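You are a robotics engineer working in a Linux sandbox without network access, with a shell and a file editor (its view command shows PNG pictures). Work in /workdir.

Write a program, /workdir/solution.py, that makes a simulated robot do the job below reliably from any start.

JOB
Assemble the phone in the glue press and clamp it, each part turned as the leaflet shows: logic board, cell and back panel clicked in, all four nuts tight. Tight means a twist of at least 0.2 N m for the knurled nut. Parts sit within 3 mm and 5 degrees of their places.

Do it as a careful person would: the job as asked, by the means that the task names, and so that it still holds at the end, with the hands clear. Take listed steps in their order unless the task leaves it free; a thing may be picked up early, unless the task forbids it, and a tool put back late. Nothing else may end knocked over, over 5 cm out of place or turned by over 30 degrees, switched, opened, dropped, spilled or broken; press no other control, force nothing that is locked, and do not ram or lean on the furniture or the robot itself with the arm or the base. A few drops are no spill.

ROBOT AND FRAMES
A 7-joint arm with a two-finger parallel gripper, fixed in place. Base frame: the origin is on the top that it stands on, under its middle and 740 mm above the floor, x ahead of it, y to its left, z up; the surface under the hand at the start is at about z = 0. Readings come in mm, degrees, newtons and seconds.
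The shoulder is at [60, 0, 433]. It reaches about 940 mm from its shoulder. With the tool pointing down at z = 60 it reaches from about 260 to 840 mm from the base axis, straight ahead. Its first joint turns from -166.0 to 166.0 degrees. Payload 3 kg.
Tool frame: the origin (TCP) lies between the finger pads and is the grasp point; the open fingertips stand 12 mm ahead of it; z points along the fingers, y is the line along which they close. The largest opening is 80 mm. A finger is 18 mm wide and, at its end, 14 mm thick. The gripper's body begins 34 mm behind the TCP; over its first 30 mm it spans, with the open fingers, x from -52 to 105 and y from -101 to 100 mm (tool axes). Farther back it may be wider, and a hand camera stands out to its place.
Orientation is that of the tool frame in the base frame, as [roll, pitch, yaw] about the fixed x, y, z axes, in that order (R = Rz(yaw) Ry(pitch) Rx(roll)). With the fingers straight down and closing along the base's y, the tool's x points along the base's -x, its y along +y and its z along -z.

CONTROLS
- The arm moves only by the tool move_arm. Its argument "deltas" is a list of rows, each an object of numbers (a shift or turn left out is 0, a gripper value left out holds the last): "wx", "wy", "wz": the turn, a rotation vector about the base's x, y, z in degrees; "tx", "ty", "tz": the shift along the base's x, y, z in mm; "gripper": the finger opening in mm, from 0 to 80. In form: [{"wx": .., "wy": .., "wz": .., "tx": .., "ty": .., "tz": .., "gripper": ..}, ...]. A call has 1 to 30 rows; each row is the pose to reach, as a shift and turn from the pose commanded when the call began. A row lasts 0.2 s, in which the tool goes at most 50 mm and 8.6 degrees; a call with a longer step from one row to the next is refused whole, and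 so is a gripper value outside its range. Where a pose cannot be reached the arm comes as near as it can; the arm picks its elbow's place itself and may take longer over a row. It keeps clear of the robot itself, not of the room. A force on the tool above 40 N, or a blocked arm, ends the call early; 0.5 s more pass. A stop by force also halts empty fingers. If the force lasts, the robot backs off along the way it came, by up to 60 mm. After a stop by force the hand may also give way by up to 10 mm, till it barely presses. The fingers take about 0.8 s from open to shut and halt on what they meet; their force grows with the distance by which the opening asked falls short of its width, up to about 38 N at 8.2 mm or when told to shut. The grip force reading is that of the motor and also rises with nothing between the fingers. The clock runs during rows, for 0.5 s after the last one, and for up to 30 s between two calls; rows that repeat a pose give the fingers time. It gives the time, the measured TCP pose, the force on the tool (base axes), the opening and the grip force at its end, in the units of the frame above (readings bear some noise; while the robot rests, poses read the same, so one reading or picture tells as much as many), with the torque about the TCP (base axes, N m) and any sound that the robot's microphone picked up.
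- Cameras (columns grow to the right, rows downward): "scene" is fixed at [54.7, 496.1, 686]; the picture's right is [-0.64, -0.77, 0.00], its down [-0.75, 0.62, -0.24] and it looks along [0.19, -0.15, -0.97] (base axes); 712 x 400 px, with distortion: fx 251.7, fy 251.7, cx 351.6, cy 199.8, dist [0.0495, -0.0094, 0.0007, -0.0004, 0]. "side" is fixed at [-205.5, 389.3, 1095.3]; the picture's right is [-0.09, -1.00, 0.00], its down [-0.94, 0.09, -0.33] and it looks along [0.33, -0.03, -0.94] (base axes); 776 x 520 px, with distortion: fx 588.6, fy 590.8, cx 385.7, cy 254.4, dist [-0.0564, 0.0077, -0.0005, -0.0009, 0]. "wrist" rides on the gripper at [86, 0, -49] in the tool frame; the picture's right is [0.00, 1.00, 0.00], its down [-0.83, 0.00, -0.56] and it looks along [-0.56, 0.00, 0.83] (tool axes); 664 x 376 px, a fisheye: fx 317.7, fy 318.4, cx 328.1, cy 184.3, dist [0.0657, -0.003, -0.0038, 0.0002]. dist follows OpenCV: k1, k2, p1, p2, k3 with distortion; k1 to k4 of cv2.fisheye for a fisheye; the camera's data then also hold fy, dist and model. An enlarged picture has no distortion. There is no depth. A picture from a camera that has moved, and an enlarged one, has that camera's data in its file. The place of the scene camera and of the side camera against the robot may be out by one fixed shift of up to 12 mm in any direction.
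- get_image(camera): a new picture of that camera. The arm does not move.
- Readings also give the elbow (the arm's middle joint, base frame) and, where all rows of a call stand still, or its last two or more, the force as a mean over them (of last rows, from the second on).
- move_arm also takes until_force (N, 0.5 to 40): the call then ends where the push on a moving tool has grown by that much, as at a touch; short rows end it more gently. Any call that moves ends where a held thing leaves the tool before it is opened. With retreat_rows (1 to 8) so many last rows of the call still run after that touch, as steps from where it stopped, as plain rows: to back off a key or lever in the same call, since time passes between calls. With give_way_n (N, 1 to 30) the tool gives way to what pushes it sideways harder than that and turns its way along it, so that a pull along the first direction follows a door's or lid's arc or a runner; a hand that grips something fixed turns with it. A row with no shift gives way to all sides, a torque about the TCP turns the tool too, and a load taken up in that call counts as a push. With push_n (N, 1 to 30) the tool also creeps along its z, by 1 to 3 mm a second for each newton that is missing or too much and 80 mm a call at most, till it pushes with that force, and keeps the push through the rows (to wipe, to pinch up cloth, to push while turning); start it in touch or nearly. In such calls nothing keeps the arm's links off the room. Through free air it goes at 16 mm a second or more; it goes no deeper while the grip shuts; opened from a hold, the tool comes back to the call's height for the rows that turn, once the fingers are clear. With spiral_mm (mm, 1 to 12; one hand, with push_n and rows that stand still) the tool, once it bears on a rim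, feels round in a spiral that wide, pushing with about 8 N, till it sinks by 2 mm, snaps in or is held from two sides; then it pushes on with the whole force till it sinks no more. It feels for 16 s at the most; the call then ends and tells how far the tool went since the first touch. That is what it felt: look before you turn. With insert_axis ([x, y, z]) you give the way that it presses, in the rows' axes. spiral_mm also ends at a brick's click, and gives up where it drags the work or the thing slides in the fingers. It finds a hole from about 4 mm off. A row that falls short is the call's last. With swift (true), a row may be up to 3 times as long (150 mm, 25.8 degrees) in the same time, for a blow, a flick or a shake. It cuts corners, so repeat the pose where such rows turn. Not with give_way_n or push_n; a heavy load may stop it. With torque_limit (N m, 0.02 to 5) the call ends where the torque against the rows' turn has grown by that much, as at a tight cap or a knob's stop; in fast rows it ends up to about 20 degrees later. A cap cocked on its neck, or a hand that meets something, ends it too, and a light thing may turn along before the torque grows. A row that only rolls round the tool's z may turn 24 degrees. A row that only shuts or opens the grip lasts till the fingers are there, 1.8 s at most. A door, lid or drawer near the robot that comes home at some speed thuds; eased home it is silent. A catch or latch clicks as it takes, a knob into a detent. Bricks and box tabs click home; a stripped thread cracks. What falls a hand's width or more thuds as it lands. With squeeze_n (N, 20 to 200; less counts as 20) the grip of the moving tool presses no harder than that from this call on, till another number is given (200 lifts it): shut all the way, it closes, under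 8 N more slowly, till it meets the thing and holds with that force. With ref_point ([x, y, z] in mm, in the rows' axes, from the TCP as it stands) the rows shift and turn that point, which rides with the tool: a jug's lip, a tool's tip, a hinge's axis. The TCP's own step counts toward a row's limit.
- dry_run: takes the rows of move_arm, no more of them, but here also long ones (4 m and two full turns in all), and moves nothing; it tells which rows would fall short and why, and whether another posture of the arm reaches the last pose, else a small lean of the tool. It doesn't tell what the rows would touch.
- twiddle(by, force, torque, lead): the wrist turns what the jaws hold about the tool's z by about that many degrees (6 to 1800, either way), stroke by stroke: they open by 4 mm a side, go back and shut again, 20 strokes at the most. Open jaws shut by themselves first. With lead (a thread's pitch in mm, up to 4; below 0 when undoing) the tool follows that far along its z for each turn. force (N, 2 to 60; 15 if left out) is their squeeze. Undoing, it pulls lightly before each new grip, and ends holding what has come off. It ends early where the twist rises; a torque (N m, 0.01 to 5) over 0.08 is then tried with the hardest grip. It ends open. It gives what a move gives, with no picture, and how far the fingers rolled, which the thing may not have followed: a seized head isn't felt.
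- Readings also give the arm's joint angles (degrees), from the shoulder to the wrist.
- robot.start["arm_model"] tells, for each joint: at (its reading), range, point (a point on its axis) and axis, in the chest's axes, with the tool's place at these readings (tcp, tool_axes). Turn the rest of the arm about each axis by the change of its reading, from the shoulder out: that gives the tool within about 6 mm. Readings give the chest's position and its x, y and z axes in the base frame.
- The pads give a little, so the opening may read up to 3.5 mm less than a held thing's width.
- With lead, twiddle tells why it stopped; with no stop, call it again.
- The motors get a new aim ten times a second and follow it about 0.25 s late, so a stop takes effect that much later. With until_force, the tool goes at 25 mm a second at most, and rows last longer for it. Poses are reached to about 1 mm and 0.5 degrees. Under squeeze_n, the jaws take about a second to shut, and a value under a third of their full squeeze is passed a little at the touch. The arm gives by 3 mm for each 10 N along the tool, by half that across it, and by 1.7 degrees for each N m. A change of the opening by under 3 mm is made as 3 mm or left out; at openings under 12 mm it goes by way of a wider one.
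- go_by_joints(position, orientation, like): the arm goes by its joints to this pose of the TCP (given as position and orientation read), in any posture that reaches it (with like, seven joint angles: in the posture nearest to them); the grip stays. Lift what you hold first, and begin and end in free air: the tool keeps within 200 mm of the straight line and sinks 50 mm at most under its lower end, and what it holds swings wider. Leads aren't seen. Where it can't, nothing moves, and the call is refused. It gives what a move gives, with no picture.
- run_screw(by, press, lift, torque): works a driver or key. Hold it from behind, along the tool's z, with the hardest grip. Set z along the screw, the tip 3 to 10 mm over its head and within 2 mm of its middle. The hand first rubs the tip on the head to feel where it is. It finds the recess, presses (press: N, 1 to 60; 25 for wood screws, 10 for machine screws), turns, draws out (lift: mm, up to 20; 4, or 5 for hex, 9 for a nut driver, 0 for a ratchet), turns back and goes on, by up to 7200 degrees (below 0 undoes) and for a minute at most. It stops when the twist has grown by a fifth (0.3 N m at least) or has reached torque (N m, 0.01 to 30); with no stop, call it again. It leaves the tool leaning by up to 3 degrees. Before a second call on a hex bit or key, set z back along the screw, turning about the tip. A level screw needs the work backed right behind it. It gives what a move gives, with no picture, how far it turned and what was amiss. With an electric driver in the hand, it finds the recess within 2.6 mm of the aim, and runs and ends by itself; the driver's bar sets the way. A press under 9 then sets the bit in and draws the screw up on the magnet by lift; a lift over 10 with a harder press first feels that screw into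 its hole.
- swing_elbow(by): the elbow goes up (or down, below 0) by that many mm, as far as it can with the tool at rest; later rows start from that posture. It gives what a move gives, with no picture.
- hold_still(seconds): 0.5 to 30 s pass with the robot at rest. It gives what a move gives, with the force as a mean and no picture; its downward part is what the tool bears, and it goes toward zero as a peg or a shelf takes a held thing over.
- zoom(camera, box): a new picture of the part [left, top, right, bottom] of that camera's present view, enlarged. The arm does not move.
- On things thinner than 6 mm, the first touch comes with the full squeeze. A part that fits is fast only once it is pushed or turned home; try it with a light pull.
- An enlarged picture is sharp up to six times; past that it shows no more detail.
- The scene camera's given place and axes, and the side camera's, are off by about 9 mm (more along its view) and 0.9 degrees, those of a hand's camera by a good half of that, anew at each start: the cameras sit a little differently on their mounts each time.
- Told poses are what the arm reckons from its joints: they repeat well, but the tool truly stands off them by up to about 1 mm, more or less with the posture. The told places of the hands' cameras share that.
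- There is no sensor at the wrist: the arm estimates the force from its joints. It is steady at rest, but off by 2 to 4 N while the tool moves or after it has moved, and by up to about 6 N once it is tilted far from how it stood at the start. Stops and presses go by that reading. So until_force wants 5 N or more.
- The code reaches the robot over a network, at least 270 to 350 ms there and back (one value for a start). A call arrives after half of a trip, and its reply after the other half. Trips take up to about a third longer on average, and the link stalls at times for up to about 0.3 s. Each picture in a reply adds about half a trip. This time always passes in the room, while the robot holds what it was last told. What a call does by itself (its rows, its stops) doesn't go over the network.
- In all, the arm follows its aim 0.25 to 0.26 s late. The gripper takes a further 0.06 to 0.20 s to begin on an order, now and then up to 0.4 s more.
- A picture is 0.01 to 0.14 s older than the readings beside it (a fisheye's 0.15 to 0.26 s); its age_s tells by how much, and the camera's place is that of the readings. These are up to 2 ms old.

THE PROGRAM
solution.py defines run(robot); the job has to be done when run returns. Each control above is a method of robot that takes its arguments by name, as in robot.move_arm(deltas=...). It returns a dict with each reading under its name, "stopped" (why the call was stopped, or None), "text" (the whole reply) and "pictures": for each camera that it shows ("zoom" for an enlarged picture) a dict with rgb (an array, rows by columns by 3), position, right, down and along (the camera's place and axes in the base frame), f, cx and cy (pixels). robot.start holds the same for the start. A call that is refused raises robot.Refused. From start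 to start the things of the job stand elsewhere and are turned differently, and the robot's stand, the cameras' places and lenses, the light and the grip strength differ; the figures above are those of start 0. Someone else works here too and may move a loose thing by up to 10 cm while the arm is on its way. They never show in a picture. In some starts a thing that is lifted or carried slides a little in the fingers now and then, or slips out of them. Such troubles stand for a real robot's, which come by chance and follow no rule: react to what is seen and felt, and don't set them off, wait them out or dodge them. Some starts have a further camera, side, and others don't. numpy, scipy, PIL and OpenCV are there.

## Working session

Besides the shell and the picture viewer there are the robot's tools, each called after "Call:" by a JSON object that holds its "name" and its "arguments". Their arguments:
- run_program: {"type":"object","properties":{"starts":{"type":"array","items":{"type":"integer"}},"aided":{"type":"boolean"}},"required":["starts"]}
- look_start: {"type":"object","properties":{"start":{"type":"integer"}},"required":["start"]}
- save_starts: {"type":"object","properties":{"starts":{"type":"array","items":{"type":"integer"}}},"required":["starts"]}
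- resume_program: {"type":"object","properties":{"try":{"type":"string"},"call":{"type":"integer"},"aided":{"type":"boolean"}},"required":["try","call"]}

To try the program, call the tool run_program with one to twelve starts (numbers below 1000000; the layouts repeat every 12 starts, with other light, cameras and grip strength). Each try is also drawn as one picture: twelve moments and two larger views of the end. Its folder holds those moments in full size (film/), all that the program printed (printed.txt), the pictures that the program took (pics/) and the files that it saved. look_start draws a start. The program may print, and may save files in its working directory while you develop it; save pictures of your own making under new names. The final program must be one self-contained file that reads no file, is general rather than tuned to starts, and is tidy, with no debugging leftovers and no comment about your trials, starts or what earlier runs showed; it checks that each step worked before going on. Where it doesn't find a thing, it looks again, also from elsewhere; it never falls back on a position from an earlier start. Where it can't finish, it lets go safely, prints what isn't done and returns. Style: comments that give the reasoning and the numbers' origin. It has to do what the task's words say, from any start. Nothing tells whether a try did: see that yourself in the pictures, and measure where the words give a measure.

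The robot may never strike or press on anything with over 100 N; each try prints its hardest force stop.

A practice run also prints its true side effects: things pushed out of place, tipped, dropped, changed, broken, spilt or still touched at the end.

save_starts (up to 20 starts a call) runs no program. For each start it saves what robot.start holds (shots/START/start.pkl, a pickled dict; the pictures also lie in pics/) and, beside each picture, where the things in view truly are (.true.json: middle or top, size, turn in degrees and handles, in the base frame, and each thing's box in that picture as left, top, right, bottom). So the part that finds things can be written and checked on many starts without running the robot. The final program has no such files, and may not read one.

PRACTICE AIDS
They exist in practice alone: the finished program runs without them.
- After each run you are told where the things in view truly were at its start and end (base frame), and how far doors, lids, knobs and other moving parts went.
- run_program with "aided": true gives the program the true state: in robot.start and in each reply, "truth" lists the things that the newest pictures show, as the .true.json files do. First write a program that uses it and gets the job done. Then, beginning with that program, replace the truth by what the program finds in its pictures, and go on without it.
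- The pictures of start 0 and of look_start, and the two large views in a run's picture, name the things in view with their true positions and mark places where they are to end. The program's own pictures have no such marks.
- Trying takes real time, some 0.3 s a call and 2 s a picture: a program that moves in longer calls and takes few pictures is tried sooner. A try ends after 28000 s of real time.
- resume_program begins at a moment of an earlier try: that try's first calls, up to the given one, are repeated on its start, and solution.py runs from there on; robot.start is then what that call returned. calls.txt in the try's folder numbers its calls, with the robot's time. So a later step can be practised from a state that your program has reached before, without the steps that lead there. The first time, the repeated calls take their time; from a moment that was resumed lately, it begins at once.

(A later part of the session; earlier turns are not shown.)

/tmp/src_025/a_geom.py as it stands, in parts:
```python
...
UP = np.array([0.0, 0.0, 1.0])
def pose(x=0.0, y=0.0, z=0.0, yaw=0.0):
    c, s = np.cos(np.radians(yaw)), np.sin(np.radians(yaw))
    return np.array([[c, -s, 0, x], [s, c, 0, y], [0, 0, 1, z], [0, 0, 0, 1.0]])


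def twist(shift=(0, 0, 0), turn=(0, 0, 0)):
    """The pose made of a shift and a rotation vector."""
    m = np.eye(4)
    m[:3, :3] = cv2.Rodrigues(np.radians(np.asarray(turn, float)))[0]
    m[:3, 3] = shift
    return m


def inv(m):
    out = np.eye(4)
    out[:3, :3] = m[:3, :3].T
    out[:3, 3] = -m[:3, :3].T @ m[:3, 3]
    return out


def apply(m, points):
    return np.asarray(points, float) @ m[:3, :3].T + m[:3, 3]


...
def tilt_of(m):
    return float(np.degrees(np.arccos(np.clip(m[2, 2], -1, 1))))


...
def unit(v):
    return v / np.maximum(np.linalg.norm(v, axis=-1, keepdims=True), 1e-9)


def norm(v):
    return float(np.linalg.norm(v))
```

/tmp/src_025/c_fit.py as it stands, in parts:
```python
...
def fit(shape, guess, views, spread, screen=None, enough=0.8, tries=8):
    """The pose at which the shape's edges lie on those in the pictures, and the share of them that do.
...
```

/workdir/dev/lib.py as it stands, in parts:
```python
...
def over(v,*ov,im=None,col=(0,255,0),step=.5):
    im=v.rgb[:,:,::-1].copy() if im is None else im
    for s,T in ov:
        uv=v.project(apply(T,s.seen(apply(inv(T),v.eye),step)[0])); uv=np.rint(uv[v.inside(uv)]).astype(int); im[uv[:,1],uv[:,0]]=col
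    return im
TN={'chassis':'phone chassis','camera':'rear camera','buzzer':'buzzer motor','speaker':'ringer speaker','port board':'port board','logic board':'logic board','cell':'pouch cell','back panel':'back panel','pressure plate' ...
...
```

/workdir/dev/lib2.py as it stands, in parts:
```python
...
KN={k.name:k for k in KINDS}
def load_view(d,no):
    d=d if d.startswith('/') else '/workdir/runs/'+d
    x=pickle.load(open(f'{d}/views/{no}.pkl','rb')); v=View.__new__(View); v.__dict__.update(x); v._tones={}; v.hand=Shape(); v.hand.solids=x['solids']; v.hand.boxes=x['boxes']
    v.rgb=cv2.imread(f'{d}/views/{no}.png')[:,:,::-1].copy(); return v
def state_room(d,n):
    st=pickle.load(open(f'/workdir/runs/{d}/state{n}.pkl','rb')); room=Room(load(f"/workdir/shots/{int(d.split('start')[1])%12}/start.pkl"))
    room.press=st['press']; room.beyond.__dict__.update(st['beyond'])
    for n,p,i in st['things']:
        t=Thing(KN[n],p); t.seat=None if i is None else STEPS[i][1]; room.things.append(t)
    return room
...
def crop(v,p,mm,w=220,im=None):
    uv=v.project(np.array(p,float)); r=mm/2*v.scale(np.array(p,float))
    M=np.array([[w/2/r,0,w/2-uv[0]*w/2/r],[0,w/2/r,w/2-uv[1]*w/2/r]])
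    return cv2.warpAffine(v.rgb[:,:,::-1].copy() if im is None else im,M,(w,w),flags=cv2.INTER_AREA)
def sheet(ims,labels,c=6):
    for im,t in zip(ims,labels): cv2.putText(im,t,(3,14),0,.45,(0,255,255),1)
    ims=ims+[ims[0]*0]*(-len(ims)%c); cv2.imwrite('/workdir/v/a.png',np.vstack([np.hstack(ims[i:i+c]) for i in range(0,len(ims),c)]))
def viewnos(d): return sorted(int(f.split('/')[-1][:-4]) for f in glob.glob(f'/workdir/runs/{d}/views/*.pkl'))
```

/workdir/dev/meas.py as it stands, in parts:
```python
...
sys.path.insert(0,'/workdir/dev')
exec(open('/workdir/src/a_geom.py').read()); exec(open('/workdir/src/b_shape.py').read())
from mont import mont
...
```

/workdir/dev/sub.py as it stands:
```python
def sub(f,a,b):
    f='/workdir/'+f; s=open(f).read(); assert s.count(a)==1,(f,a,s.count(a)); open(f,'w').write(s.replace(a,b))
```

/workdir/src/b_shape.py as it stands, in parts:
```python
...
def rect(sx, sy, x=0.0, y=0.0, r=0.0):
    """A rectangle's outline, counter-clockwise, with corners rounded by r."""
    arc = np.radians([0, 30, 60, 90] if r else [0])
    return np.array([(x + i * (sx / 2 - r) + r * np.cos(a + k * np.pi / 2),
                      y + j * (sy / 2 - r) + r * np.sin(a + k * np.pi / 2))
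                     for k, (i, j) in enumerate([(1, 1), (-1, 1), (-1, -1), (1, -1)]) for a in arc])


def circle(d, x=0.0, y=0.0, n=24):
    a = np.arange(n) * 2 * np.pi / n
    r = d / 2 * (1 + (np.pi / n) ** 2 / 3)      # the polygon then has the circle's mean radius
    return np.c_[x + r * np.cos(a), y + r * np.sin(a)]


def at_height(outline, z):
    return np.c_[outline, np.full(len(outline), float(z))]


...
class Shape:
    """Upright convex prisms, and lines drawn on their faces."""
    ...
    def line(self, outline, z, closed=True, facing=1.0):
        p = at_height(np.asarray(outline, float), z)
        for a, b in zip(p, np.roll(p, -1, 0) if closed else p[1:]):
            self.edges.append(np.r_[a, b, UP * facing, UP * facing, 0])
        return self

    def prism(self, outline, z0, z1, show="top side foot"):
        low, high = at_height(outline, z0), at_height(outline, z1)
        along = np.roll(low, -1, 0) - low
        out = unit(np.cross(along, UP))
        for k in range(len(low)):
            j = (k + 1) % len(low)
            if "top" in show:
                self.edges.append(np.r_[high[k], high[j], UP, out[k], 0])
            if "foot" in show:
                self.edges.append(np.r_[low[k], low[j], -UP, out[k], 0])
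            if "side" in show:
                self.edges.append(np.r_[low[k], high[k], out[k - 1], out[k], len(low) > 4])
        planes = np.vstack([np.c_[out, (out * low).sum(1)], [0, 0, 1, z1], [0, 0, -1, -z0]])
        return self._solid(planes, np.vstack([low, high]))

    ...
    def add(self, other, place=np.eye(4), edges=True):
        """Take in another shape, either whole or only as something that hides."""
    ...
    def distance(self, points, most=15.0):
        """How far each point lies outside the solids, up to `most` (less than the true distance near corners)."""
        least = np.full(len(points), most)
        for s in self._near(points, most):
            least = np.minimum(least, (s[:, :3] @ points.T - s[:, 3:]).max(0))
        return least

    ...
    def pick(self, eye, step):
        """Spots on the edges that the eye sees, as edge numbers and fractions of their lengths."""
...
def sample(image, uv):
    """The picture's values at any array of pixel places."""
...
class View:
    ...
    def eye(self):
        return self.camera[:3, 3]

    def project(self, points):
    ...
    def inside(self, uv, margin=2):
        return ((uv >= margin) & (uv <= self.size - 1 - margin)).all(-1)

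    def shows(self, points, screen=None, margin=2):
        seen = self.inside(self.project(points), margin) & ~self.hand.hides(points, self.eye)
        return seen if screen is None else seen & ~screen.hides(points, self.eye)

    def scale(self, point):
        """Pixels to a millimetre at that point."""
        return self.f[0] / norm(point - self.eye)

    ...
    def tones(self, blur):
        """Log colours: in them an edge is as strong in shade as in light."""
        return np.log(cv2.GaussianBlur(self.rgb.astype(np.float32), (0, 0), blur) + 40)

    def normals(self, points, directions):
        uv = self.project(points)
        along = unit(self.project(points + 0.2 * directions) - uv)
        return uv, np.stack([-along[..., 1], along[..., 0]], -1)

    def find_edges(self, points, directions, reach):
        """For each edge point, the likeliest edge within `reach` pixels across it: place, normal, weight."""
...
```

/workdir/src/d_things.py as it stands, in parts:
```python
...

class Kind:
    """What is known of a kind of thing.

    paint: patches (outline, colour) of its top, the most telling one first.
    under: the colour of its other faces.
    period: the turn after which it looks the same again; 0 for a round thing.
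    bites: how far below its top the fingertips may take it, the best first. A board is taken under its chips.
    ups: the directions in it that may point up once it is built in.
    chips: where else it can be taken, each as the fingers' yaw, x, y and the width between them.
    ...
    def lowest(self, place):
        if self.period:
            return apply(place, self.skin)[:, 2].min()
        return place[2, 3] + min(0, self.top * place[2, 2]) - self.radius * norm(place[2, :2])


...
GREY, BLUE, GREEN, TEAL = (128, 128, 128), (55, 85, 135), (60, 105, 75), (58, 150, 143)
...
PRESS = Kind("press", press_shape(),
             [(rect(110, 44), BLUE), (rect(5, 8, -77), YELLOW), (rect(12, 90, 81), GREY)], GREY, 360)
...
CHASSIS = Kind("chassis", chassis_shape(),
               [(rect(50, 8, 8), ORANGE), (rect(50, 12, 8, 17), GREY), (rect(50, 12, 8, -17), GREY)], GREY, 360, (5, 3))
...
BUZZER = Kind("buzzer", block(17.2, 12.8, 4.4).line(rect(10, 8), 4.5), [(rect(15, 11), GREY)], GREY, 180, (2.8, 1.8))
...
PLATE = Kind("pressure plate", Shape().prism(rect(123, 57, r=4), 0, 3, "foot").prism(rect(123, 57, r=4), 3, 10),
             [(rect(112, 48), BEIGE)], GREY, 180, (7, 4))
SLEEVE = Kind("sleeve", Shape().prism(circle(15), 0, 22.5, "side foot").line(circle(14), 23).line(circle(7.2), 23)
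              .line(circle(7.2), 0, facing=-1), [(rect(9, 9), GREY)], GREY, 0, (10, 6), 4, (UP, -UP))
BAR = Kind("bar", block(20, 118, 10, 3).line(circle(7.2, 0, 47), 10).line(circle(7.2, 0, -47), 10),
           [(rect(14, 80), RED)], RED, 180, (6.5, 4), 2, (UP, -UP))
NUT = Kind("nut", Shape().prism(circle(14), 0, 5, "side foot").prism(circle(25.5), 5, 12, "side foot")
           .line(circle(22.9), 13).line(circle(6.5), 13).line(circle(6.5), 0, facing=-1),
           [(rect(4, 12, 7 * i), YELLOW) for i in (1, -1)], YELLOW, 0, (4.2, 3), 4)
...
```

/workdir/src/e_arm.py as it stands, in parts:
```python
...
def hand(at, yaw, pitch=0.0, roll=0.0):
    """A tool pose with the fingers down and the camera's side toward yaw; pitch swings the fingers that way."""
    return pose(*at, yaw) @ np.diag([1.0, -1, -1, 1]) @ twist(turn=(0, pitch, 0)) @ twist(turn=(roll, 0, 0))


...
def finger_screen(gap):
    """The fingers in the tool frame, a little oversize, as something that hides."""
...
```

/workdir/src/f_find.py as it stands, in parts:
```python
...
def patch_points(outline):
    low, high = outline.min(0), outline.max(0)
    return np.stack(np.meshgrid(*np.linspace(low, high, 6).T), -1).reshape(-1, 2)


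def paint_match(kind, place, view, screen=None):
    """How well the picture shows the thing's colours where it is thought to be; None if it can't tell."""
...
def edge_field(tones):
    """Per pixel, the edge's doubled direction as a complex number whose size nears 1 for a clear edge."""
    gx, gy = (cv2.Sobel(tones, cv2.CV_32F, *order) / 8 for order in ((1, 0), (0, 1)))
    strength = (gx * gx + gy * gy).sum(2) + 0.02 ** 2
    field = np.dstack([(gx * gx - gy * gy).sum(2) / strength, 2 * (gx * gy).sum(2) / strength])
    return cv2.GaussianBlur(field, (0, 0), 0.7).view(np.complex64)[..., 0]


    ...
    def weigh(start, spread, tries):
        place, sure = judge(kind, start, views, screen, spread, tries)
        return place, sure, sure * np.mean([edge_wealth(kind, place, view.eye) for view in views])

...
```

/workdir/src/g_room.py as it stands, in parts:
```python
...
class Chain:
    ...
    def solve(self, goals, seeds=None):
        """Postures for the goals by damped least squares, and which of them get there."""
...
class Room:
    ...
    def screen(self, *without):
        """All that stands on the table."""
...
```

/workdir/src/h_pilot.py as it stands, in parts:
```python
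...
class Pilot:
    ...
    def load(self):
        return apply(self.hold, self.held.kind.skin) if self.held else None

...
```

```bash
cd /workdir && cat >> dev/lib2.py <<'E'
def statenos(d): return sorted(int(f.split('state')[-1][:-4]) for f in glob.glob(f'/workdir/runs/{d}/state*.pkl'))
def close_cases(run):
    """pairs of close views taken of (supposed) strays: dir, nos, kind, aim point, truth or None"""
    out=[]
    for d in sorted(glob.glob(f'/workdir/runs/{run}*')):
        dd=d.split('/')[-1]; V=viewnos(dd); kind=None; pend=None
        for l in open(d+'/log.txt'):
            b=l[12:].strip()
            if not l[:4].strip().isdigit(): continue
            n=int(l[:4])
            m=re.match(r'(take|seek|## DROPPED) (%s)'%'|'.join(KN),b)
            if m: kind=KN[m[2]]
            nos=None
            m=re.match(r'measure -> (\w+) \[(\d+), (\d+)\].*TRUE',b)
            if m: nos=[int(m[2]),int(m[3])]
            if b.startswith('!! WRONG') or b.startswith('!! SEEK'): nos=[x for x in V if x>n][:2]
            if not nos or len(nos)<2: continue
            vs=[pickle.load(open(f'{d}/views/{x}.pkl','rb')) for x in nos]
            rays=[(v['camera'][:3,3],unit(v['camera'][:3,:3]@np.r_[(v['size']/2-v['centre'])/v['f'],1])) for v in vs]
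            A=sum(np.eye(3)-np.outer(r,r) for e,r in rays)
            if np.linalg.eigvalsh(A)[0]<.01: continue
            p=np.linalg.solve(A,sum((np.eye(3)-np.outer(r,r))@e for e,r in rays))
            if norm(p-rays[0][0])>230 or abs(p[2]-20)>60: continue
            T=sorted((x for x in vs[-1]['truth'] if x['name']==TN[kind.name]),key=lambda x:norm(x['centre']-p))
            T=T[0] if T and norm(T[0]['centre']-p)<12+kind.radius/3 else None
            out.append((dd,nos,kind,p,T))
    return out
E
cat > /tmp/a.py <<'E'
exec(open('/workdir/dev/lib2.py').read())
C=close_cases('026'); print(len(C),sum(c[4] is not None for c in C))
seen=[];U=[]
for c in C:
    key=(c[0],c[2].name,tuple(np.round(np.array(c[4]['centre'] if c[4] else c[3])/4)),c[4] and c[4]['tilt']//5)
    if key not in seen: seen.append(key); U.append(c)
print(len(U),sum(c[4] is not None for c in U))
pickle.dump([(d,n,k.name,p,T) for d,n,k,p,T in U],open('/tmp/cases.pkl','wb'))
ims=[];lab=[]
for i,(d,nos,k,p,T) in enumerate(U):
    if T and T['tilt']>12:
        ims.append(crop(load_view(d,nos[1]),p,2.4*k.radius+10,150)); lab.append(f"{i} {k.name[:4]} {T['tilt']}")
print(len(ims)); sheet(ims[:63],lab[:63],9)
E
python3 /tmp/a.py
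```

```text
370 192
261 96
52
```

View /workdir/v/a.png

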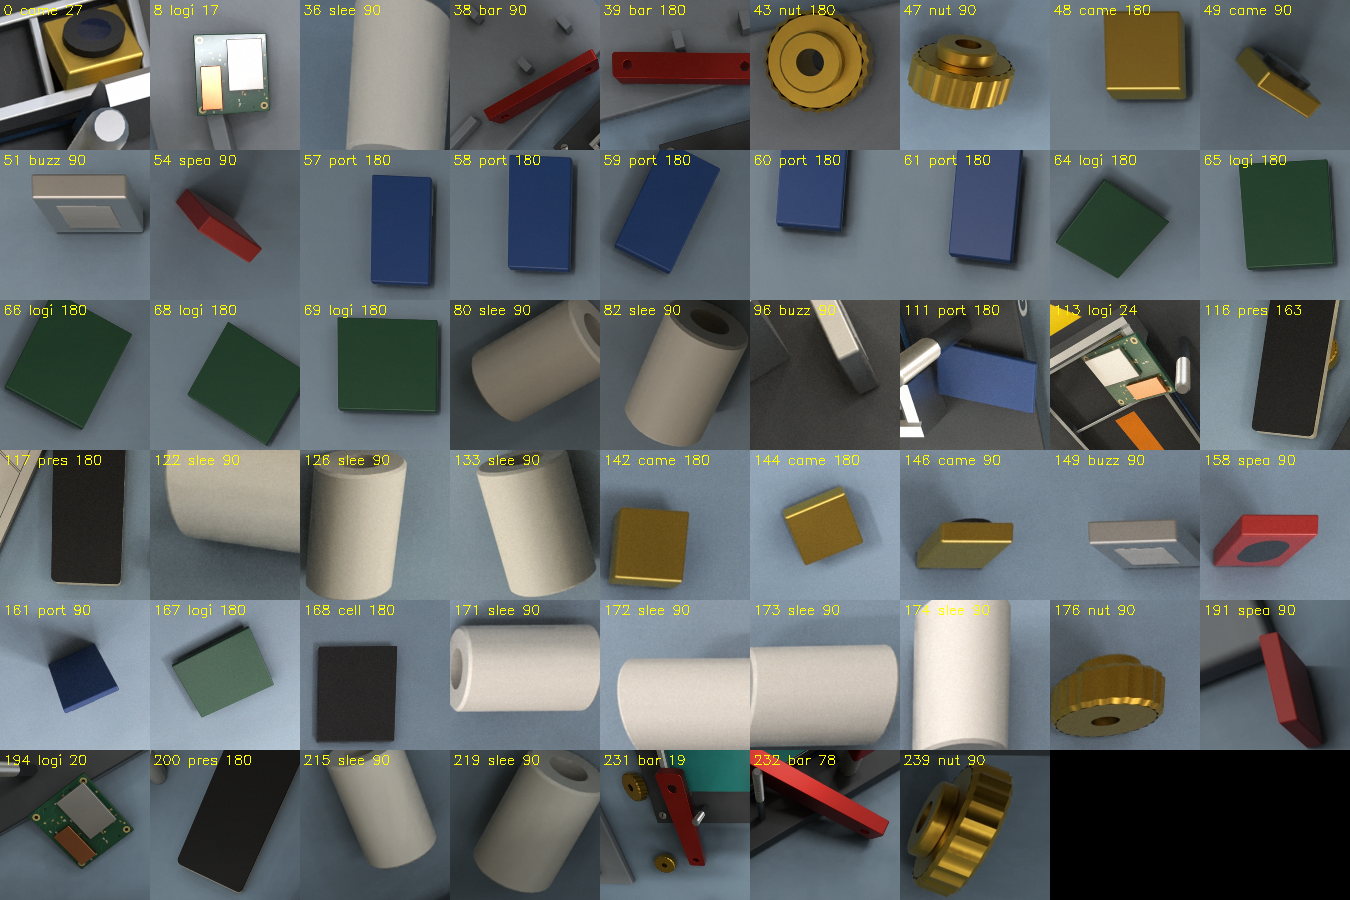

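```bash
cd /workdir && cat > /tmp/loc.py <<'E'
def attitudes(kind):
    """Turns for every way a thing can lie, less those that look alike: tips 22.5 degrees apart, each at 48 yaws."""
    tips = [twist(turn=pose(yaw=side)[:3, 0] * tip) for tip in np.arange(0, 180 / len(kind.ups) + 1, 22.5)
            for side in np.arange(0, kind.period or 1, 360 / max(1, 4 * round(4 * np.sin(np.radians(tip)))))]
    return np.array([[pose(yaw=yaw) @ tip for yaw in np.arange(0, 360, 7.5)] for tip in tips])[..., :3, :3]

def unexplained(view, known):
    """A mask of the picture that leaves out the fingers and the edges of known things."""
    mask = np.ones(view.rgb.shape[:2], np.float32)
    points = known.seen(view.eye, 0.5)[0]
    points = points[view.inside(view.project(points))]
    if len(points):
        for u, v in np.rint(view.project(points)).astype(int):
            cv2.circle(mask, (u, v), int(0.45 * view.scale(points[0]) + 1), 0, -1)
    for corners in view.hand.corners:
        cv2.fillConvexPoly(mask, cv2.convexHull(np.rint(view.project(corners)).astype(np.int32)), 0)
    return mask

def sketches(kind, turns, middle, eye, step):
    """The edges of the thing in each turn: points, directions and weights. Outlines are surer than inner edges."""
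    e = np.array(kind.shape.edges)
    counts = (np.linalg.norm(e[:, 3:6] - e[:, :3], axis=1) / step).astype(int) + 1
    k = np.repeat(np.arange(len(e)), counts)
    points, along = kind.shape.spots(k, np.concatenate([(np.arange(n) + 0.5) / n for n in counts]))
    to_eye = ((eye - middle) @ turns + kind.middle)[:, None] - points
    first, second = ((to_eye * e[k, i:i + 3]).sum(-1) > 0 for i in (6, 9))
    weights = (first ^ second) + INNER * (first & second) * (1 - e[k, 12])
    return middle + (points - kind.middle) @ turns.transpose(0, 2, 1), along @ turns.transpose(0, 2, 1), weights
INNER=.5; TH=.3; TH2=.45; RES=14; TOP=14
def locate(kind, middle, reach, views, screen, known):
    radius = norm(kind.size) / 2
    cell = radius / RES
    half = int(reach / cell) + 1
    size = fft.next_fast_len(2 * (RES + half) + 8)
    ticks = np.arange(-half, half + 1) * cell
    spots = middle + np.stack(np.meshgrid(ticks, ticks, ticks), -1).reshape(-1, 3)
    spots = spots[(spots[:, 2] > 0) & (np.linalg.norm(spots - middle, axis=1) < reach)]
    masks = [unexplained(view, known) for view in views]
    turns, scores = attitudes(kind), []
    maps = []
    for view, mask in zip(views, masks):
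        pixel, centre = cell * view.scale(middle), view.project(middle)
        uv = centre + (np.dstack(np.meshgrid(np.arange(size), np.arange(size))) - size // 2) * pixel
        field = edge_field(sample(view.tones(round(max(0.6, 0.5 * pixel), 1)), uv)) * sample(cv2.blur(mask, (int(pixel) + 1,) * 2), uv) * view.inside(uv)
        at = np.rint((view.project(spots) - centre) / pixel).astype(int) + size // 2
        maps.append((view, pixel, centre, fft.fft2(field), at.clip(0, size - 1)))
    guesses = []
    for yaws in turns:
        total = 0
        for view, pixel, centre, spectrum, at in maps:
            points, along, weights = sketches(kind, yaws, middle, view.eye, 0.7 * cell)
            uv, n = view.normals(points, along)
            u, v = np.moveaxis(np.rint((uv - centre) / pixel).astype(int), -1, 0)
            kernels = np.zeros((len(yaws), size, size), np.complex64)
            for weight in (INNER, 1):
                i, j = np.nonzero(weights == weight)
                kernels[i, v[i, j], u[i, j]] = weight * (n[i, j] @ (1, 1j)) ** 2
            score = fft.ifft2(spectrum * fft.fft2(kernels).conj()).real - TH * np.abs(kernels).sum((1, 2), keepdims=True)
            total = total + score[:, at[:, 1], at[:, 0]]
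        i, j = np.unravel_index(total.argmax(), total.shape)
        place = np.eye(4); place[:3, :3], place[:3, 3] = yaws[i], spots[j] - yaws[i] @ kind.middle
        guesses.append((total[i, j], place))
    guesses.sort(key=lambda g: -g[0])
    found = []
    for _, guess in guesses[:TOP]:
        place, _ = fit(kind.shape, guess, views, (cell + 1,) * 3 + (8, 8, 8), screen, 0.85, 2)
        found.append((place,) + merit(kind, place, views, masks, screen))
    return sorted(found, key=lambda f: -f[1])

def merit(kind, place, views, masks, screen):
    gain, full = 0, 1e-9
    for view, mask in zip(views, masks):
        step = kind.radius / 30
        eye = apply(inv(place), view.eye)
        k, part = kind.shape.pick(eye, step)
        points, along = kind.shape.spots(k, part)
        e = np.array(kind.shape.edges)[k]
        outline = (((eye - points) * e[:, 6:9]).sum(1) > 0) ^ (((eye - points) * e[:, 9:12]).sum(1) > 0)
        weight = np.where(outline, 1, INNER) * np.linalg.norm(np.cross(along, unit(eye - points)), axis=1) * step
        points, along = apply(place, points), along @ place[:3, :3].T
        weight = weight * view.shows(points, screen, 6)
        uv = view.project(points)
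        reach = max(2.5, 0.5 * view.scale(place[:3, 3]))
        at, n, clear = view.find_edges(points, along, reach)
        hit = np.minimum(1, 2 * clear) * np.exp(-(np.linalg.norm(at - uv, axis=1) / (0.7 * reach)) ** 4)
        free = sample(mask, uv)
        gain += (weight * (free * (hit - TH2) - 0.1 * (1 - free))).sum(); full += (weight * (1 - TH2)).sum()
    paints = [m for m in (paint_match(kind, place, view, screen) for view in views) if m is not None]
    deep = -min(screen.distance(apply(place, kind.skin)).min(), kind.lowest(place))
    return gain / len(views) / (2 * kind.size[:2].sum() * (1 - TH2)), gain / full, max(paints, default=0.5), deep
E
cat > dev/t13.py <<'E'
exec(open('/workdir/dev/lib2.py').read()); exec(open('/tmp/loc.py').read())
def known_of(room,*without):
    s=Shape().add(PRESS.shape,room.press)
    for t in room.things:
        if t not in without: s.add(t.kind.shape,t.place)
    return s
def case(i):
    d,nos,kn,p,T=CASES[i]; k=KN[kn]; room=state_room(d,max(n for n in statenos(d) if n<=nos[0]))
    room.things=[t for t in room.things if not(t.kind is k and (k.count==1 or t.seat is None and T and norm(t.middle-T['centre'])<25))]
    V=[load_view(d,n) for n in nos]
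    for v in V: v.hand=Shape().add(finger_screen(80),v.tcp,False) if 0 else v.hand; v.hand.corners=[]
    return d,k,p,T,room,V
CASES=pickle.load(open('/tmp/cases.pkl','rb'))
if len(sys.argv)>1:
    out={}
    for i in range(int(sys.argv[1]),len(CASES),2):
        if sys.argv[2]=='pos' and not CASES[i][4] or sys.argv[2]=='neg' and (CASES[i][4] or i%6>1): continue
        d,k,p,T,room,V=case(i); t0=time.time()
        out[i]=locate(k,p,12+k.radius/4,V,room.screen(),known_of(room)); 
    pickle.dump(out,open(f'/tmp/loc{sys.argv[2]}{sys.argv[1]}.pkl','wb')); print(time.time()-t0)
E
export OMP_NUM_THREADS=1; time (python3 dev/t13.py 0 pos & python3 dev/t13.py 1 pos; wait)
```

```text
2.107173204421997
3.825591802597046
real	3m3.678s
user	5m41.984s
sys	0m1.776s
```

```bash
cd /workdir && cat > dev/t14.py <<'E'
sys_argv=__import__('sys').argv; mode=sys_argv[1]; del sys_argv[1:]
exec(open('/workdir/dev/t13.py').read())
R={**pickle.load(open(f'/tmp/loc{mode}0.pkl','rb')),**pickle.load(open(f'/tmp/loc{mode}1.pkl','rb'))}
def rank(f): return f[1]*(.5+.5*f[3])*(f[4]<2)
ims=[];lab=[];good=[]
for i in sorted(R):
    d,nos,kn,p,T=CASES[i]; k=KN[kn]; F=sorted(R[i],key=lambda f:-rank(f)); f=F[0]
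    def ok(f):
        t=tilt_of(f[0]); dt=min(abs(t-T['tilt']),abs(180-t-T['tilt']) if len(k.ups)>1 else 999)
        return dt<8 and norm(apply(f[0],k.middle)-T['centre'])<4.5
    if T and ok(f): good.append((round(f[1],2),round(f[2],2),round(f[3],2),i,kn[:4])); continue
    if not T and rank(f)<.15: good.append(i); continue
    g=[(j,x) for j,x in enumerate(F) if T and ok(x)]
    print(i,kn[:4],'true',T and T['tilt'],'got',round(tilt_of(f[0])),np.round(f[1:],2),'err',T and (apply(f[0],k.middle)-T['centre']).round(),*([g[0][0],np.round(g[0][1][1:],2)] if g else []))
    for n in nos:
        v=load_view(d,n); ims.append(crop(v,apply(f[0],k.middle),2.4*k.radius+16,170,cv2.dilate(over(v,(k.shape,f[0]),step=.1),np.ones((2,2))))); lab.append(str(i))
print(len(good),'good of',len(R))
if mode=='pos': print('weakest',sorted(good)[:10],'\n',sorted(good,key=lambda g:g[1])[:8],'\n',sorted(good,key=lambda g:g[2])[:8])
if ims: sheet(ims[:48],lab[:48],8)
E
python3 dev/t14.py pos | sed 's/np.float64//g'
```

```text
38 bar true 90 got 70 [  0.04   0.03   1.   -15.  ] err [10. -9. 12.]
58 port true 180 got 76 [ 0.18  0.11  0.5  16.6 ] err [-8.  5. -3.]
115 back true 4 got 176 [0.74 0.73 0.98 0.53] err [-0.  1.  1.] 1 [0.7  0.63 0.15 0.54]
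116 pres true 163 got 167 [0.83 0.65 0.97 5.16] err [-0. -1. -6.]
125 slee true 0 got 29 [-0.17 -0.17  0.91  2.16] err [-7. -0. -0.] 1 [-0.08 -0.07  0.91 -0.73]
199 back true 3 got 177 [0.62 0.6  1.   0.7 ] err [-1. -1.  0.] 2 [0.44 0.39 0.15 1.59]
231 bar true 19 got 9 [-0.13 -0.13  0.83  2.41] err [-3. 18. -0.]
232 bar true 78 got 78 [0.59 0.53 0.99 1.98] err [ 4. -7. -2.]
239 nut true 90 got 143 [ 0.05  0.4   0.5  23.81] err [ 1. -0.  2.] 2 [ 0.01  0.18  0.5  21.79]
87 good of 96
weakest [((0.01), (0.01), 0.91, 127, 'slee'), ((0.02), (0.02), 0.95, 205, 'slee'), ((0.08), (0.24), 0.5, 34, 'slee'), ((0.15), (0.16), 0.97, 47, 'nut'), ((0.19), (0.28), 0.9, 123, 'slee'), ((0.25), (0.34), 1.0, 137, 'nut'), ((0.27), (0.35), 1.0, 184, 'nut'), ((0.3), (0.38), 0.95, 227, 'slee'), ((0.32), (0.22), 0.43, 161, 'port'), ((0.41), (0.5), 0.5, 233, 'bar')] 
 [((0.01), (0.01), 0.91, 127, 'slee'), ((0.02), (0.02), 0.95, 205, 'slee'), ((0.15), (0.16), 0.97, 47, 'nut'), ((0.32), (0.22), 0.43, 161, 'port'), ((0.08), (0.24), 0.5, 34, 'slee'), ((0.19), (0.28), 0.9, 123, 'slee'), ((0.25), (0.34), 1.0, 137, 'nut'), ((0.27), (0.35), 1.0, 184, 'nut')] 
 [((0.32), (0.22), 0.43, 161, 'port'), ((0.08), (0.24), 0.5, 34, 'slee'), ((0.97), (0.67), 0.5, 49, 'came'), ((0.8), (0.86), 0.5, 54, 'spea'), ((0.69), (0.56), 0.5, 96, 'buzz'), ((0.41), (0.5), 0.5, 233, 'bar'), ((0.64), (0.62), 0.51, 191, 'spea'), ((0.91), (0.39), 0.85, 113, 'logi')]
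```

View /workdir/v/a.png

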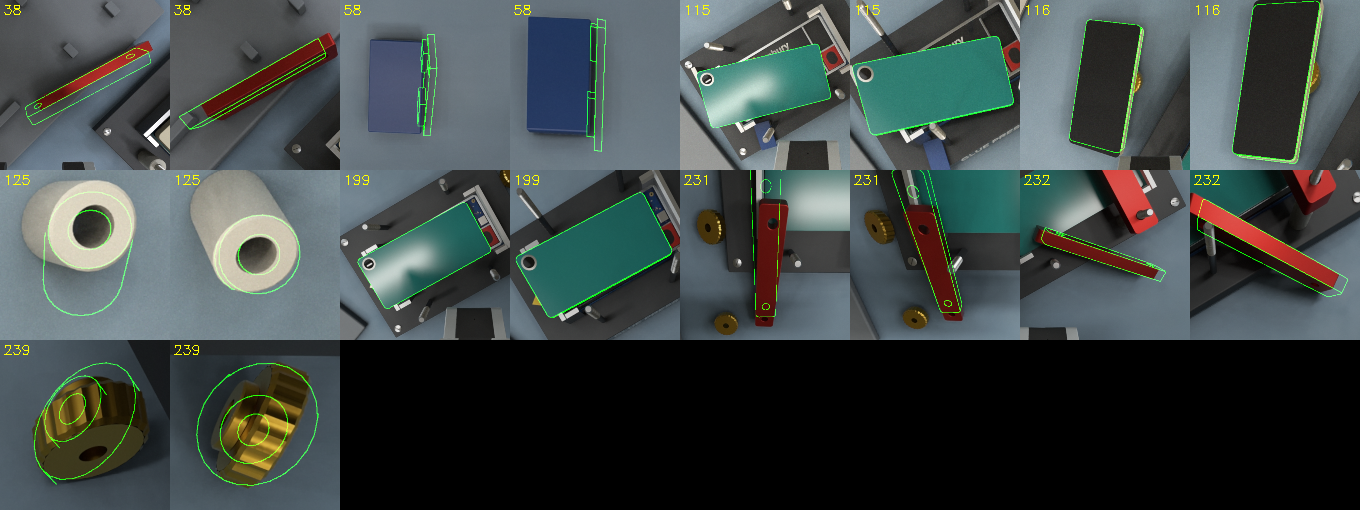

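```bash
cd /workdir && cat > /tmp/a.py <<'E'
exec(open('/workdir/dev/t13.py').read())
R={**pickle.load(open(f'/tmp/locpos0.pkl','rb')),**pickle.load(open(f'/tmp/locpos1.pkl','rb'))}
ims=[];lab=[]
for i in (127,205,34,47,137,184,123,161,80,43):
    d,nos,kn,p,T=CASES[i]; k=KN[kn]; f=max(R[i],key=lambda f:f[1]*(.5+.5*f[3])*(f[4]<2))
    for n in nos:
        v=load_view(d,n); ims.append(crop(v,apply(f[0],k.middle),2.4*k.radius+14,260,over(v,(k.shape,f[0]),step=.05))); lab.append(str(i))
sheet(ims,lab,5)
E
python3 /tmp/a.py
```

```text
(no output)
```

View /workdir/v/a.png

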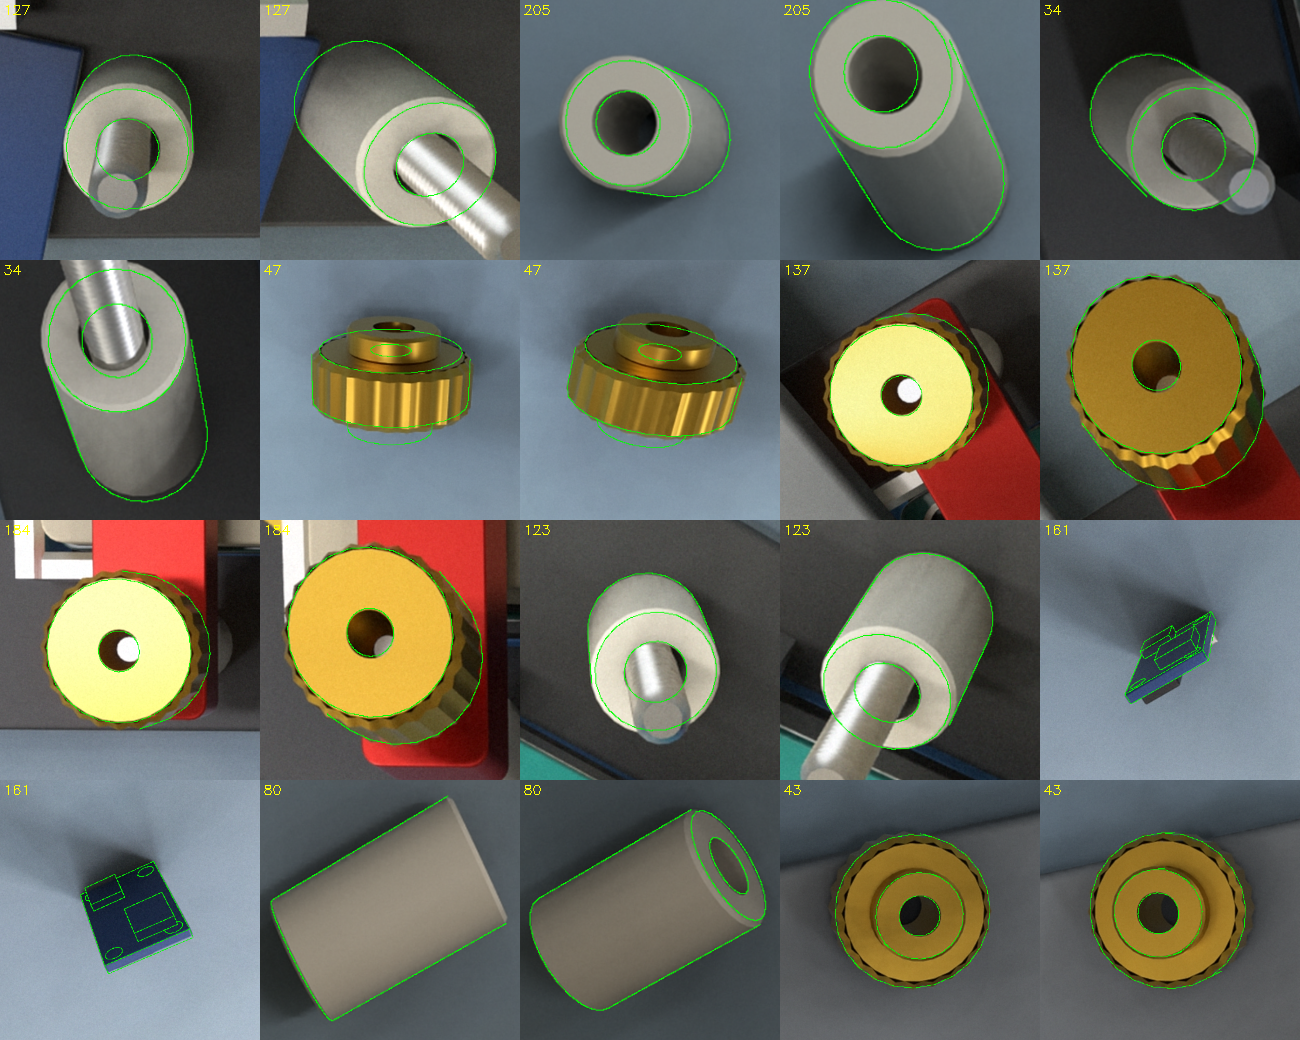

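```bash
cd /workdir && cat > /tmp/e.py <<'E'
exec(open('dev/sub.py').read())
sub('src/b_shape.py','''            if "top" in show:
                self.edges.append(np.r_[high[k], high[j], UP, out[k], 0])
            if "foot" in show:
                self.edges.append(np.r_[low[k], low[j], -UP, out[k], 0])
            if "side" in show:''','''            if "top" in show:
                self.edges.append(np.r_[high[k], high[j], UP, out[k], "chamfered" in show])
            if "foot" in show:
                self.edges.append(np.r_[low[k], low[j], -UP, out[k], "chamfered" in show])
            if "side" in show:''')
sub('src/d_things.py','''SLEEVE = Kind("sleeve", Shape().prism(circle(15), 0, 22.5, "side foot").line(circle(14), 23).line(circle(7.2), 23)
              .line(circle(7.2), 0, facing=-1), [(rect(9, 9), GREY)], GREY, 0, (10, 6), 4, (UP, -UP))''',
'''SLEEVE = Kind("sleeve", ring_shape(15, 14, 7.2, 0, 23), [(rect(9, 9), GREY)], GREY, 0, (10, 6), 4, (UP, -UP))''')
sub('src/d_things.py','''NUT = Kind("nut", Shape().prism(circle(14), 0, 5, "side foot").prism(circle(25.5), 5, 12, "side foot")
           .line(circle(22.9), 13).line(circle(6.5), 13).line(circle(6.5), 0, facing=-1),''',
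'''NUT = Kind("nut", ring_shape(25.5, 22.9, 6.5, 5, 13).prism(circle(14), 0, 5, "side foot"),''')
sub('src/d_things.py','''class Kind:''','''def ring_shape(wide, flat, bore, z0, z1):
    """A ring with chamfered rims, by the diameters of its wall, its flat ends and its bore. The bore starts at 0."""
    chamfer = min(1, (wide - flat) / 2)
    s = Shape().prism(circle(wide), z0 + chamfer, z1 - chamfer, "top side foot chamfered")
    return s.line(circle(flat), z1).line(circle(bore), z1).line(circle(flat), z0, facing=-1).line(circle(bore), 0, facing=-1)


class Kind:''')
sub('src/d_things.py','''.line(circle(7.2, 0, 47), 10).line(circle(7.2, 0, -47), 10),''','''.line(circle(7.2, 0, 47), 10).line(circle(7.2, 0, -47), 10)
           .line(circle(7.2, 0, 47), 0, facing=-1).line(circle(7.2, 0, -47), 0, facing=-1),''')
s=open('/tmp/loc.py').read()
s=s.replace('''    found = []
    for _, guess in guesses[:TOP]:
        place, _ = fit(kind.shape, guess, views, (cell + 1,) * 3 + (8, 8, 8), screen, 0.85, 2)
        found.append((place,) + merit(kind, place, views, masks, screen))
    return sorted(found, key=lambda f: -f[1])
''','''    def weigh(guess):
        place, _ = fit(kind.shape, guess, views, (cell + 1,) * 3 + (8, 8, 8), screen, 0.85, 2)
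        return (place,) + merit(kind, place, views, masks, screen)
    found = sorted((weigh(guess) for _, guess in guesses[:TOP]), key=lambda f: -f[1])
    body = kind.shape.boxes[0].mean(0)
    found += [weigh(found[0][0] @ twist(body, 180 * axis) @ twist(-body)) for axis in np.eye(3)]
    return sorted(found, key=lambda f: -f[1])
''')
open('/tmp/loc.py','w').write(s)
sub('dev/t13.py','''    V=[load_view(d,n) for n in nos]
''','''    V=[load_view(d,n) for n in nos]
    TT=[x for v in V for x in v.truth]
    room.things=[t for t in room.things if not(t.kind is k and T and norm(t.middle-T['centre'])<60 and (t.seat is None or norm(t.middle-T['centre'])<9))]
    room.things=[t for t in room.things if t.kind is NUT or t.seat is not None or any(x['name']==TN[t.kind.name] and norm(x['centre']-t.middle)<8 for x in TT)]
''')
E
python3 /tmp/e.py; export OMP_NUM_THREADS=1; time (python3 dev/t13.py 0 pos & python3 dev/t13.py 1 pos; wait); (python3 dev/t13.py 0 neg & python3 dev/t13.py 1 neg; wait);  python3 dev/t14.py pos | sed 's/np.float64//g'; cp v/a.png v/b.png; python3 dev/t14.py neg | sed 's/np.float64//g'
```

```text
2.2668490409851074
2.3059465885162354
2.542057514190674
38 bar true 90 got 111 [  0.05   0.04   0.64 -11.85] err [10. -7.  5.]
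58 port true 180 got 76 [ 0.18  0.11  0.5  16.6 ] err [-8.  5. -3.]
70 cell true 0 got 179 [  0.85   0.7    0.99 -14.54] err [-1.  0. -1.] 2 [  0.74   0.56   0.97 -13.73]
117 pres true 180 got 0 [1.35 0.91 0.93 2.34] err [ 0.  1. -1.] 2 [1.15 0.89 0.96 2.31]
231 bar true 19 got 9 [-0.13 -0.13  0.83  2.41] err [-3. 18. -0.]
232 bar true 78 got 102 [0.63 0.56 0.97 1.4 ] err [ 3. -5. -2.]
90 good of 96
weakest [((0.1), (0.07), 0.92, 125, 'slee'), ((0.12), (0.82), 0.5, 239, 'nut'), ((0.28), (0.18), 0.96, 205, 'slee'), ((0.34), (0.33), 0.97, 176, 'nut'), ((0.43), (0.39), 0.95, 47, 'nut'), ((0.45), (0.36), 1.0, 184, 'nut'), ((0.49), (0.4), 1.0, 137, 'nut'), ((0.51), (0.43), 0.99, 9, 'cell'), ((0.53), (0.46), 0.99, 168, 'cell'), ((0.55), (0.45), 1.0, 40, 'nut')] 
 [((0.1), (0.07), 0.92, 125, 'slee'), ((0.28), (0.18), 0.96, 205, 'slee'), ((0.34), (0.33), 0.97, 176, 'nut'), ((0.45), (0.36), 1.0, 184, 'nut'), ((0.43), (0.39), 0.95, 47, 'nut'), ((0.91), (0.39), 0.85, 113, 'logi'), ((0.49), (0.4), 1.0, 137, 'nut'), ((0.51), (0.43), 0.99, 9, 'cell')] 
 [((0.97), (0.67), 0.5, 49, 'came'), ((0.8), (0.86), 0.5, 54, 'spea'), ((0.71), (0.58), 0.5, 96, 'buzz'), ((0.12), (0.82), 0.5, 239, 'nut'), ((0.64), (0.62), 0.51, 191, 'spea'), ((0.91), (0.39), 0.85, 113, 'logi'), ((1.01), (0.71), 0.86, 80, 'slee'), ((1.21), (0.74), 0.86, 82, 'slee')]
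real	2m35.554s
user	4m46.643s
sys	0m1.198s
Traceback (most recent call last):
  File "/workdir/dev/t13.py", line 22, in <module>
    out[i]=locate(k,p,12+k.radius/4,V,room.screen(),known_of(room));
           ~~~~~~^^^^^^^^^^^^^^^^^^^^^^^^^^^^^^^^^^^^^^^^^^^^^^^^^^
  File "<string>", line 60, in locate
ValueError: attempt to get argmax of an empty sequence
Traceback (most recent call last):
  File "/workdir/dev/t14.py", line 3, in <module>
    R={**pickle.load(open(f'/tmp/loc{mode}0.pkl','rb')),**pickle.load(open(f'/tmp/loc{mode}1.pkl','rb'))}
                     ~~~~^^^^^^^^^^^^^^^^^^^^^^^^^^^^^
FileNotFoundError: [Errno 2] No such file or directory: '/tmp/locneg0.pkl'
```

View /workdir/v/a.png

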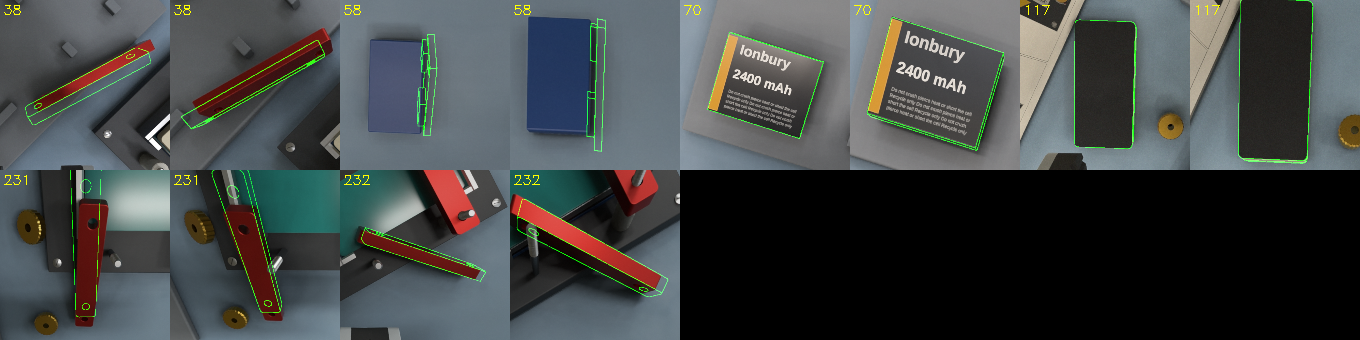

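```bash
cd /workdir && cat > /tmp/a.py <<'E'
exec(open('/workdir/dev/lib2.py').read())
for d in sorted(glob.glob('runs/02[0256]_*')):
    d=d[5:]
    if not statenos(d): continue
    out={}
    for n in viewnos(d):
        x=pickle.load(open(f'runs/{d}/views/{n}.pkl','rb')); v=None
        for t in x.get('truth') or []:
            for k in (BUZZER,SLEEVE,PLATE,CHASSIS):
                if t['name']==TN[k.name] and (t['tilt']<3 or t['tilt']>177) and x['camera'][2,3]<260:
                    if k is CHASSIS and t['centre'][2]!=20: continue
                    v=v or load_view(d,n); p=apply(pose(*t['centre'],t['yaw']),at_height(patch_points(k.paint[0][0] if k is not CHASSIS else rect(12,8,-35,20)),k.top/2 if k is not CHASSIS else -1))
                    if k is SLEEVE: p=apply(pose(*t['centre']),at_height(circle(10.5),11.5))
                    if v.shows(p).all() and (k is not PLATE or t['centre'][2]<25) and (k is not BUZZER or t['centre'][2]<19.5): out.setdefault(k.name[:4]+'U'*(t['tilt']>90 and k is PLATE),[]).append(np.median(sample(v.rgb,v.project(p)).mean(1)))
    print(d,{k:np.percentile(x,[0,10,50,90,100]).astype(int).tolist() for k,x in out.items()})
E
python3 /tmp/a.py
```

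```text
020_start10 {'slee': [25, 34, 78, 156, 176], 'chas': [45, 45, 48, 50, 51], 'buzz': [143, 146, 158, 169, 172], 'pres': [106, 109, 123, 137, 140]}
020_start11 {'slee': [28, 43, 106, 158, 179], 'chas': [30, 32, 43, 54, 57], 'buzz': [212, 216, 230, 244, 248], 'pres': [103, 107, 126, 145, 150]}
022_start0 {'slee': [24, 33, 79, 139, 164], 'chas': [48, 48, 51, 54, 55], 'buzz': [145, 150, 171, 191, 196], 'pres': [130, 130, 130, 130, 130]}
022_start5 {'chas': [57, 61, 79, 96, 100], 'buzz': [143, 148, 195, 236, 238], 'pres': [95, 97, 106, 115, 117], 'slee': [54, 58, 110, 144, 177]}
022_start6 {'slee': [31, 47, 87, 169, 199], 'chas': [52, 53, 58, 63, 64], 'buzz': [33, 66, 169, 235, 252], 'pres': [154, 154, 154, 154, 154]}
022_start8 {'chas': [39, 45, 65, 77, 80]}
025_start11 {'slee': [24, 30, 70, 142, 176], 'chas': [22, 25, 39, 53, 57], 'buzz': [162, 169, 197, 225, 232], 'pres': [139, 139, 139, 139, 139]}
025_start3 {'slee': [31, 40, 83, 174, 191], 'chas': [45, 46, 54, 61, 63], 'buzz': [140, 150, 191, 233, 243], 'pres': [115, 118, 131, 144, 147]}
025_start4 {'slee': [85, 99, 144, 167, 170], 'buzz': [21, 70, 151, 158, 158], 'chas': [42, 44, 50, 56, 57]}
025_start5 {'chas': [57, 61, 77, 93, 97], 'buzz': [157, 161, 179, 233, 253], 'pres': [95, 99, 113, 128, 131], 'slee': [58, 97, 122, 138, 169]}
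025_start7 {'slee': [114, 122, 144, 179, 186], 'chas': [56, 57, 60, 63, 64], 'buzz': [75, 86, 141, 164, 173]}
025_start9 {'slee': [17, 28, 80, 143, 156], 'chas': [29, 29, 30, 30, 30], 'buzz': [100, 105, 122, 139, 144], 'pres': [102, 103, 108, 113, 114]}
026_start1 {'buzz': [123, 131, 168, 196, 244], 'chas': [55, 55, 57, 59, 60], 'pres': [140, 140, 140, 140, 140], 'slee': [18, 63, 134, 184, 203]}
026_start13 {'buzz': [122, 127, 165, 194, 212], 'chas': [43, 44, 49, 53, 54], 'slee': [22, 31, 76, 152, 187], 'pres': [148, 150, 160, 171, 173]}
026_start2 {'slee': [26, 64, 127, 182, 227], 'buzz': [175, 180, 202, 211, 214], 'chas': [45, 46, 51, 56, 58], 'pres': [171, 171, 171, 171, 171], 'presU': [29, 31, 34, 39, 40]}
026_start22 {'slee': [30, 42, 121, 198, 226], 'chas': [52, 53, 57, 61, 63], 'buzz': [112, 114, 123, 131, 134], 'pres': [138, 144, 168, 174, 175]}
026_start4 {'slee': [23, 41, 97, 157, 190], 'buzz': [19, 21, 140, 165, 185], 'chas': [36, 38, 47, 55, 57], 'pres': [104, 106, 118, 130, 133], 'presU': [16, 18, 24, 28, 29]}
026_start8 {'buzz': [200, 200, 200, 200, 200], 'chas': [40, 46, 70, 80, 83], 'slee': [130, 134, 153, 165, 172]}
```

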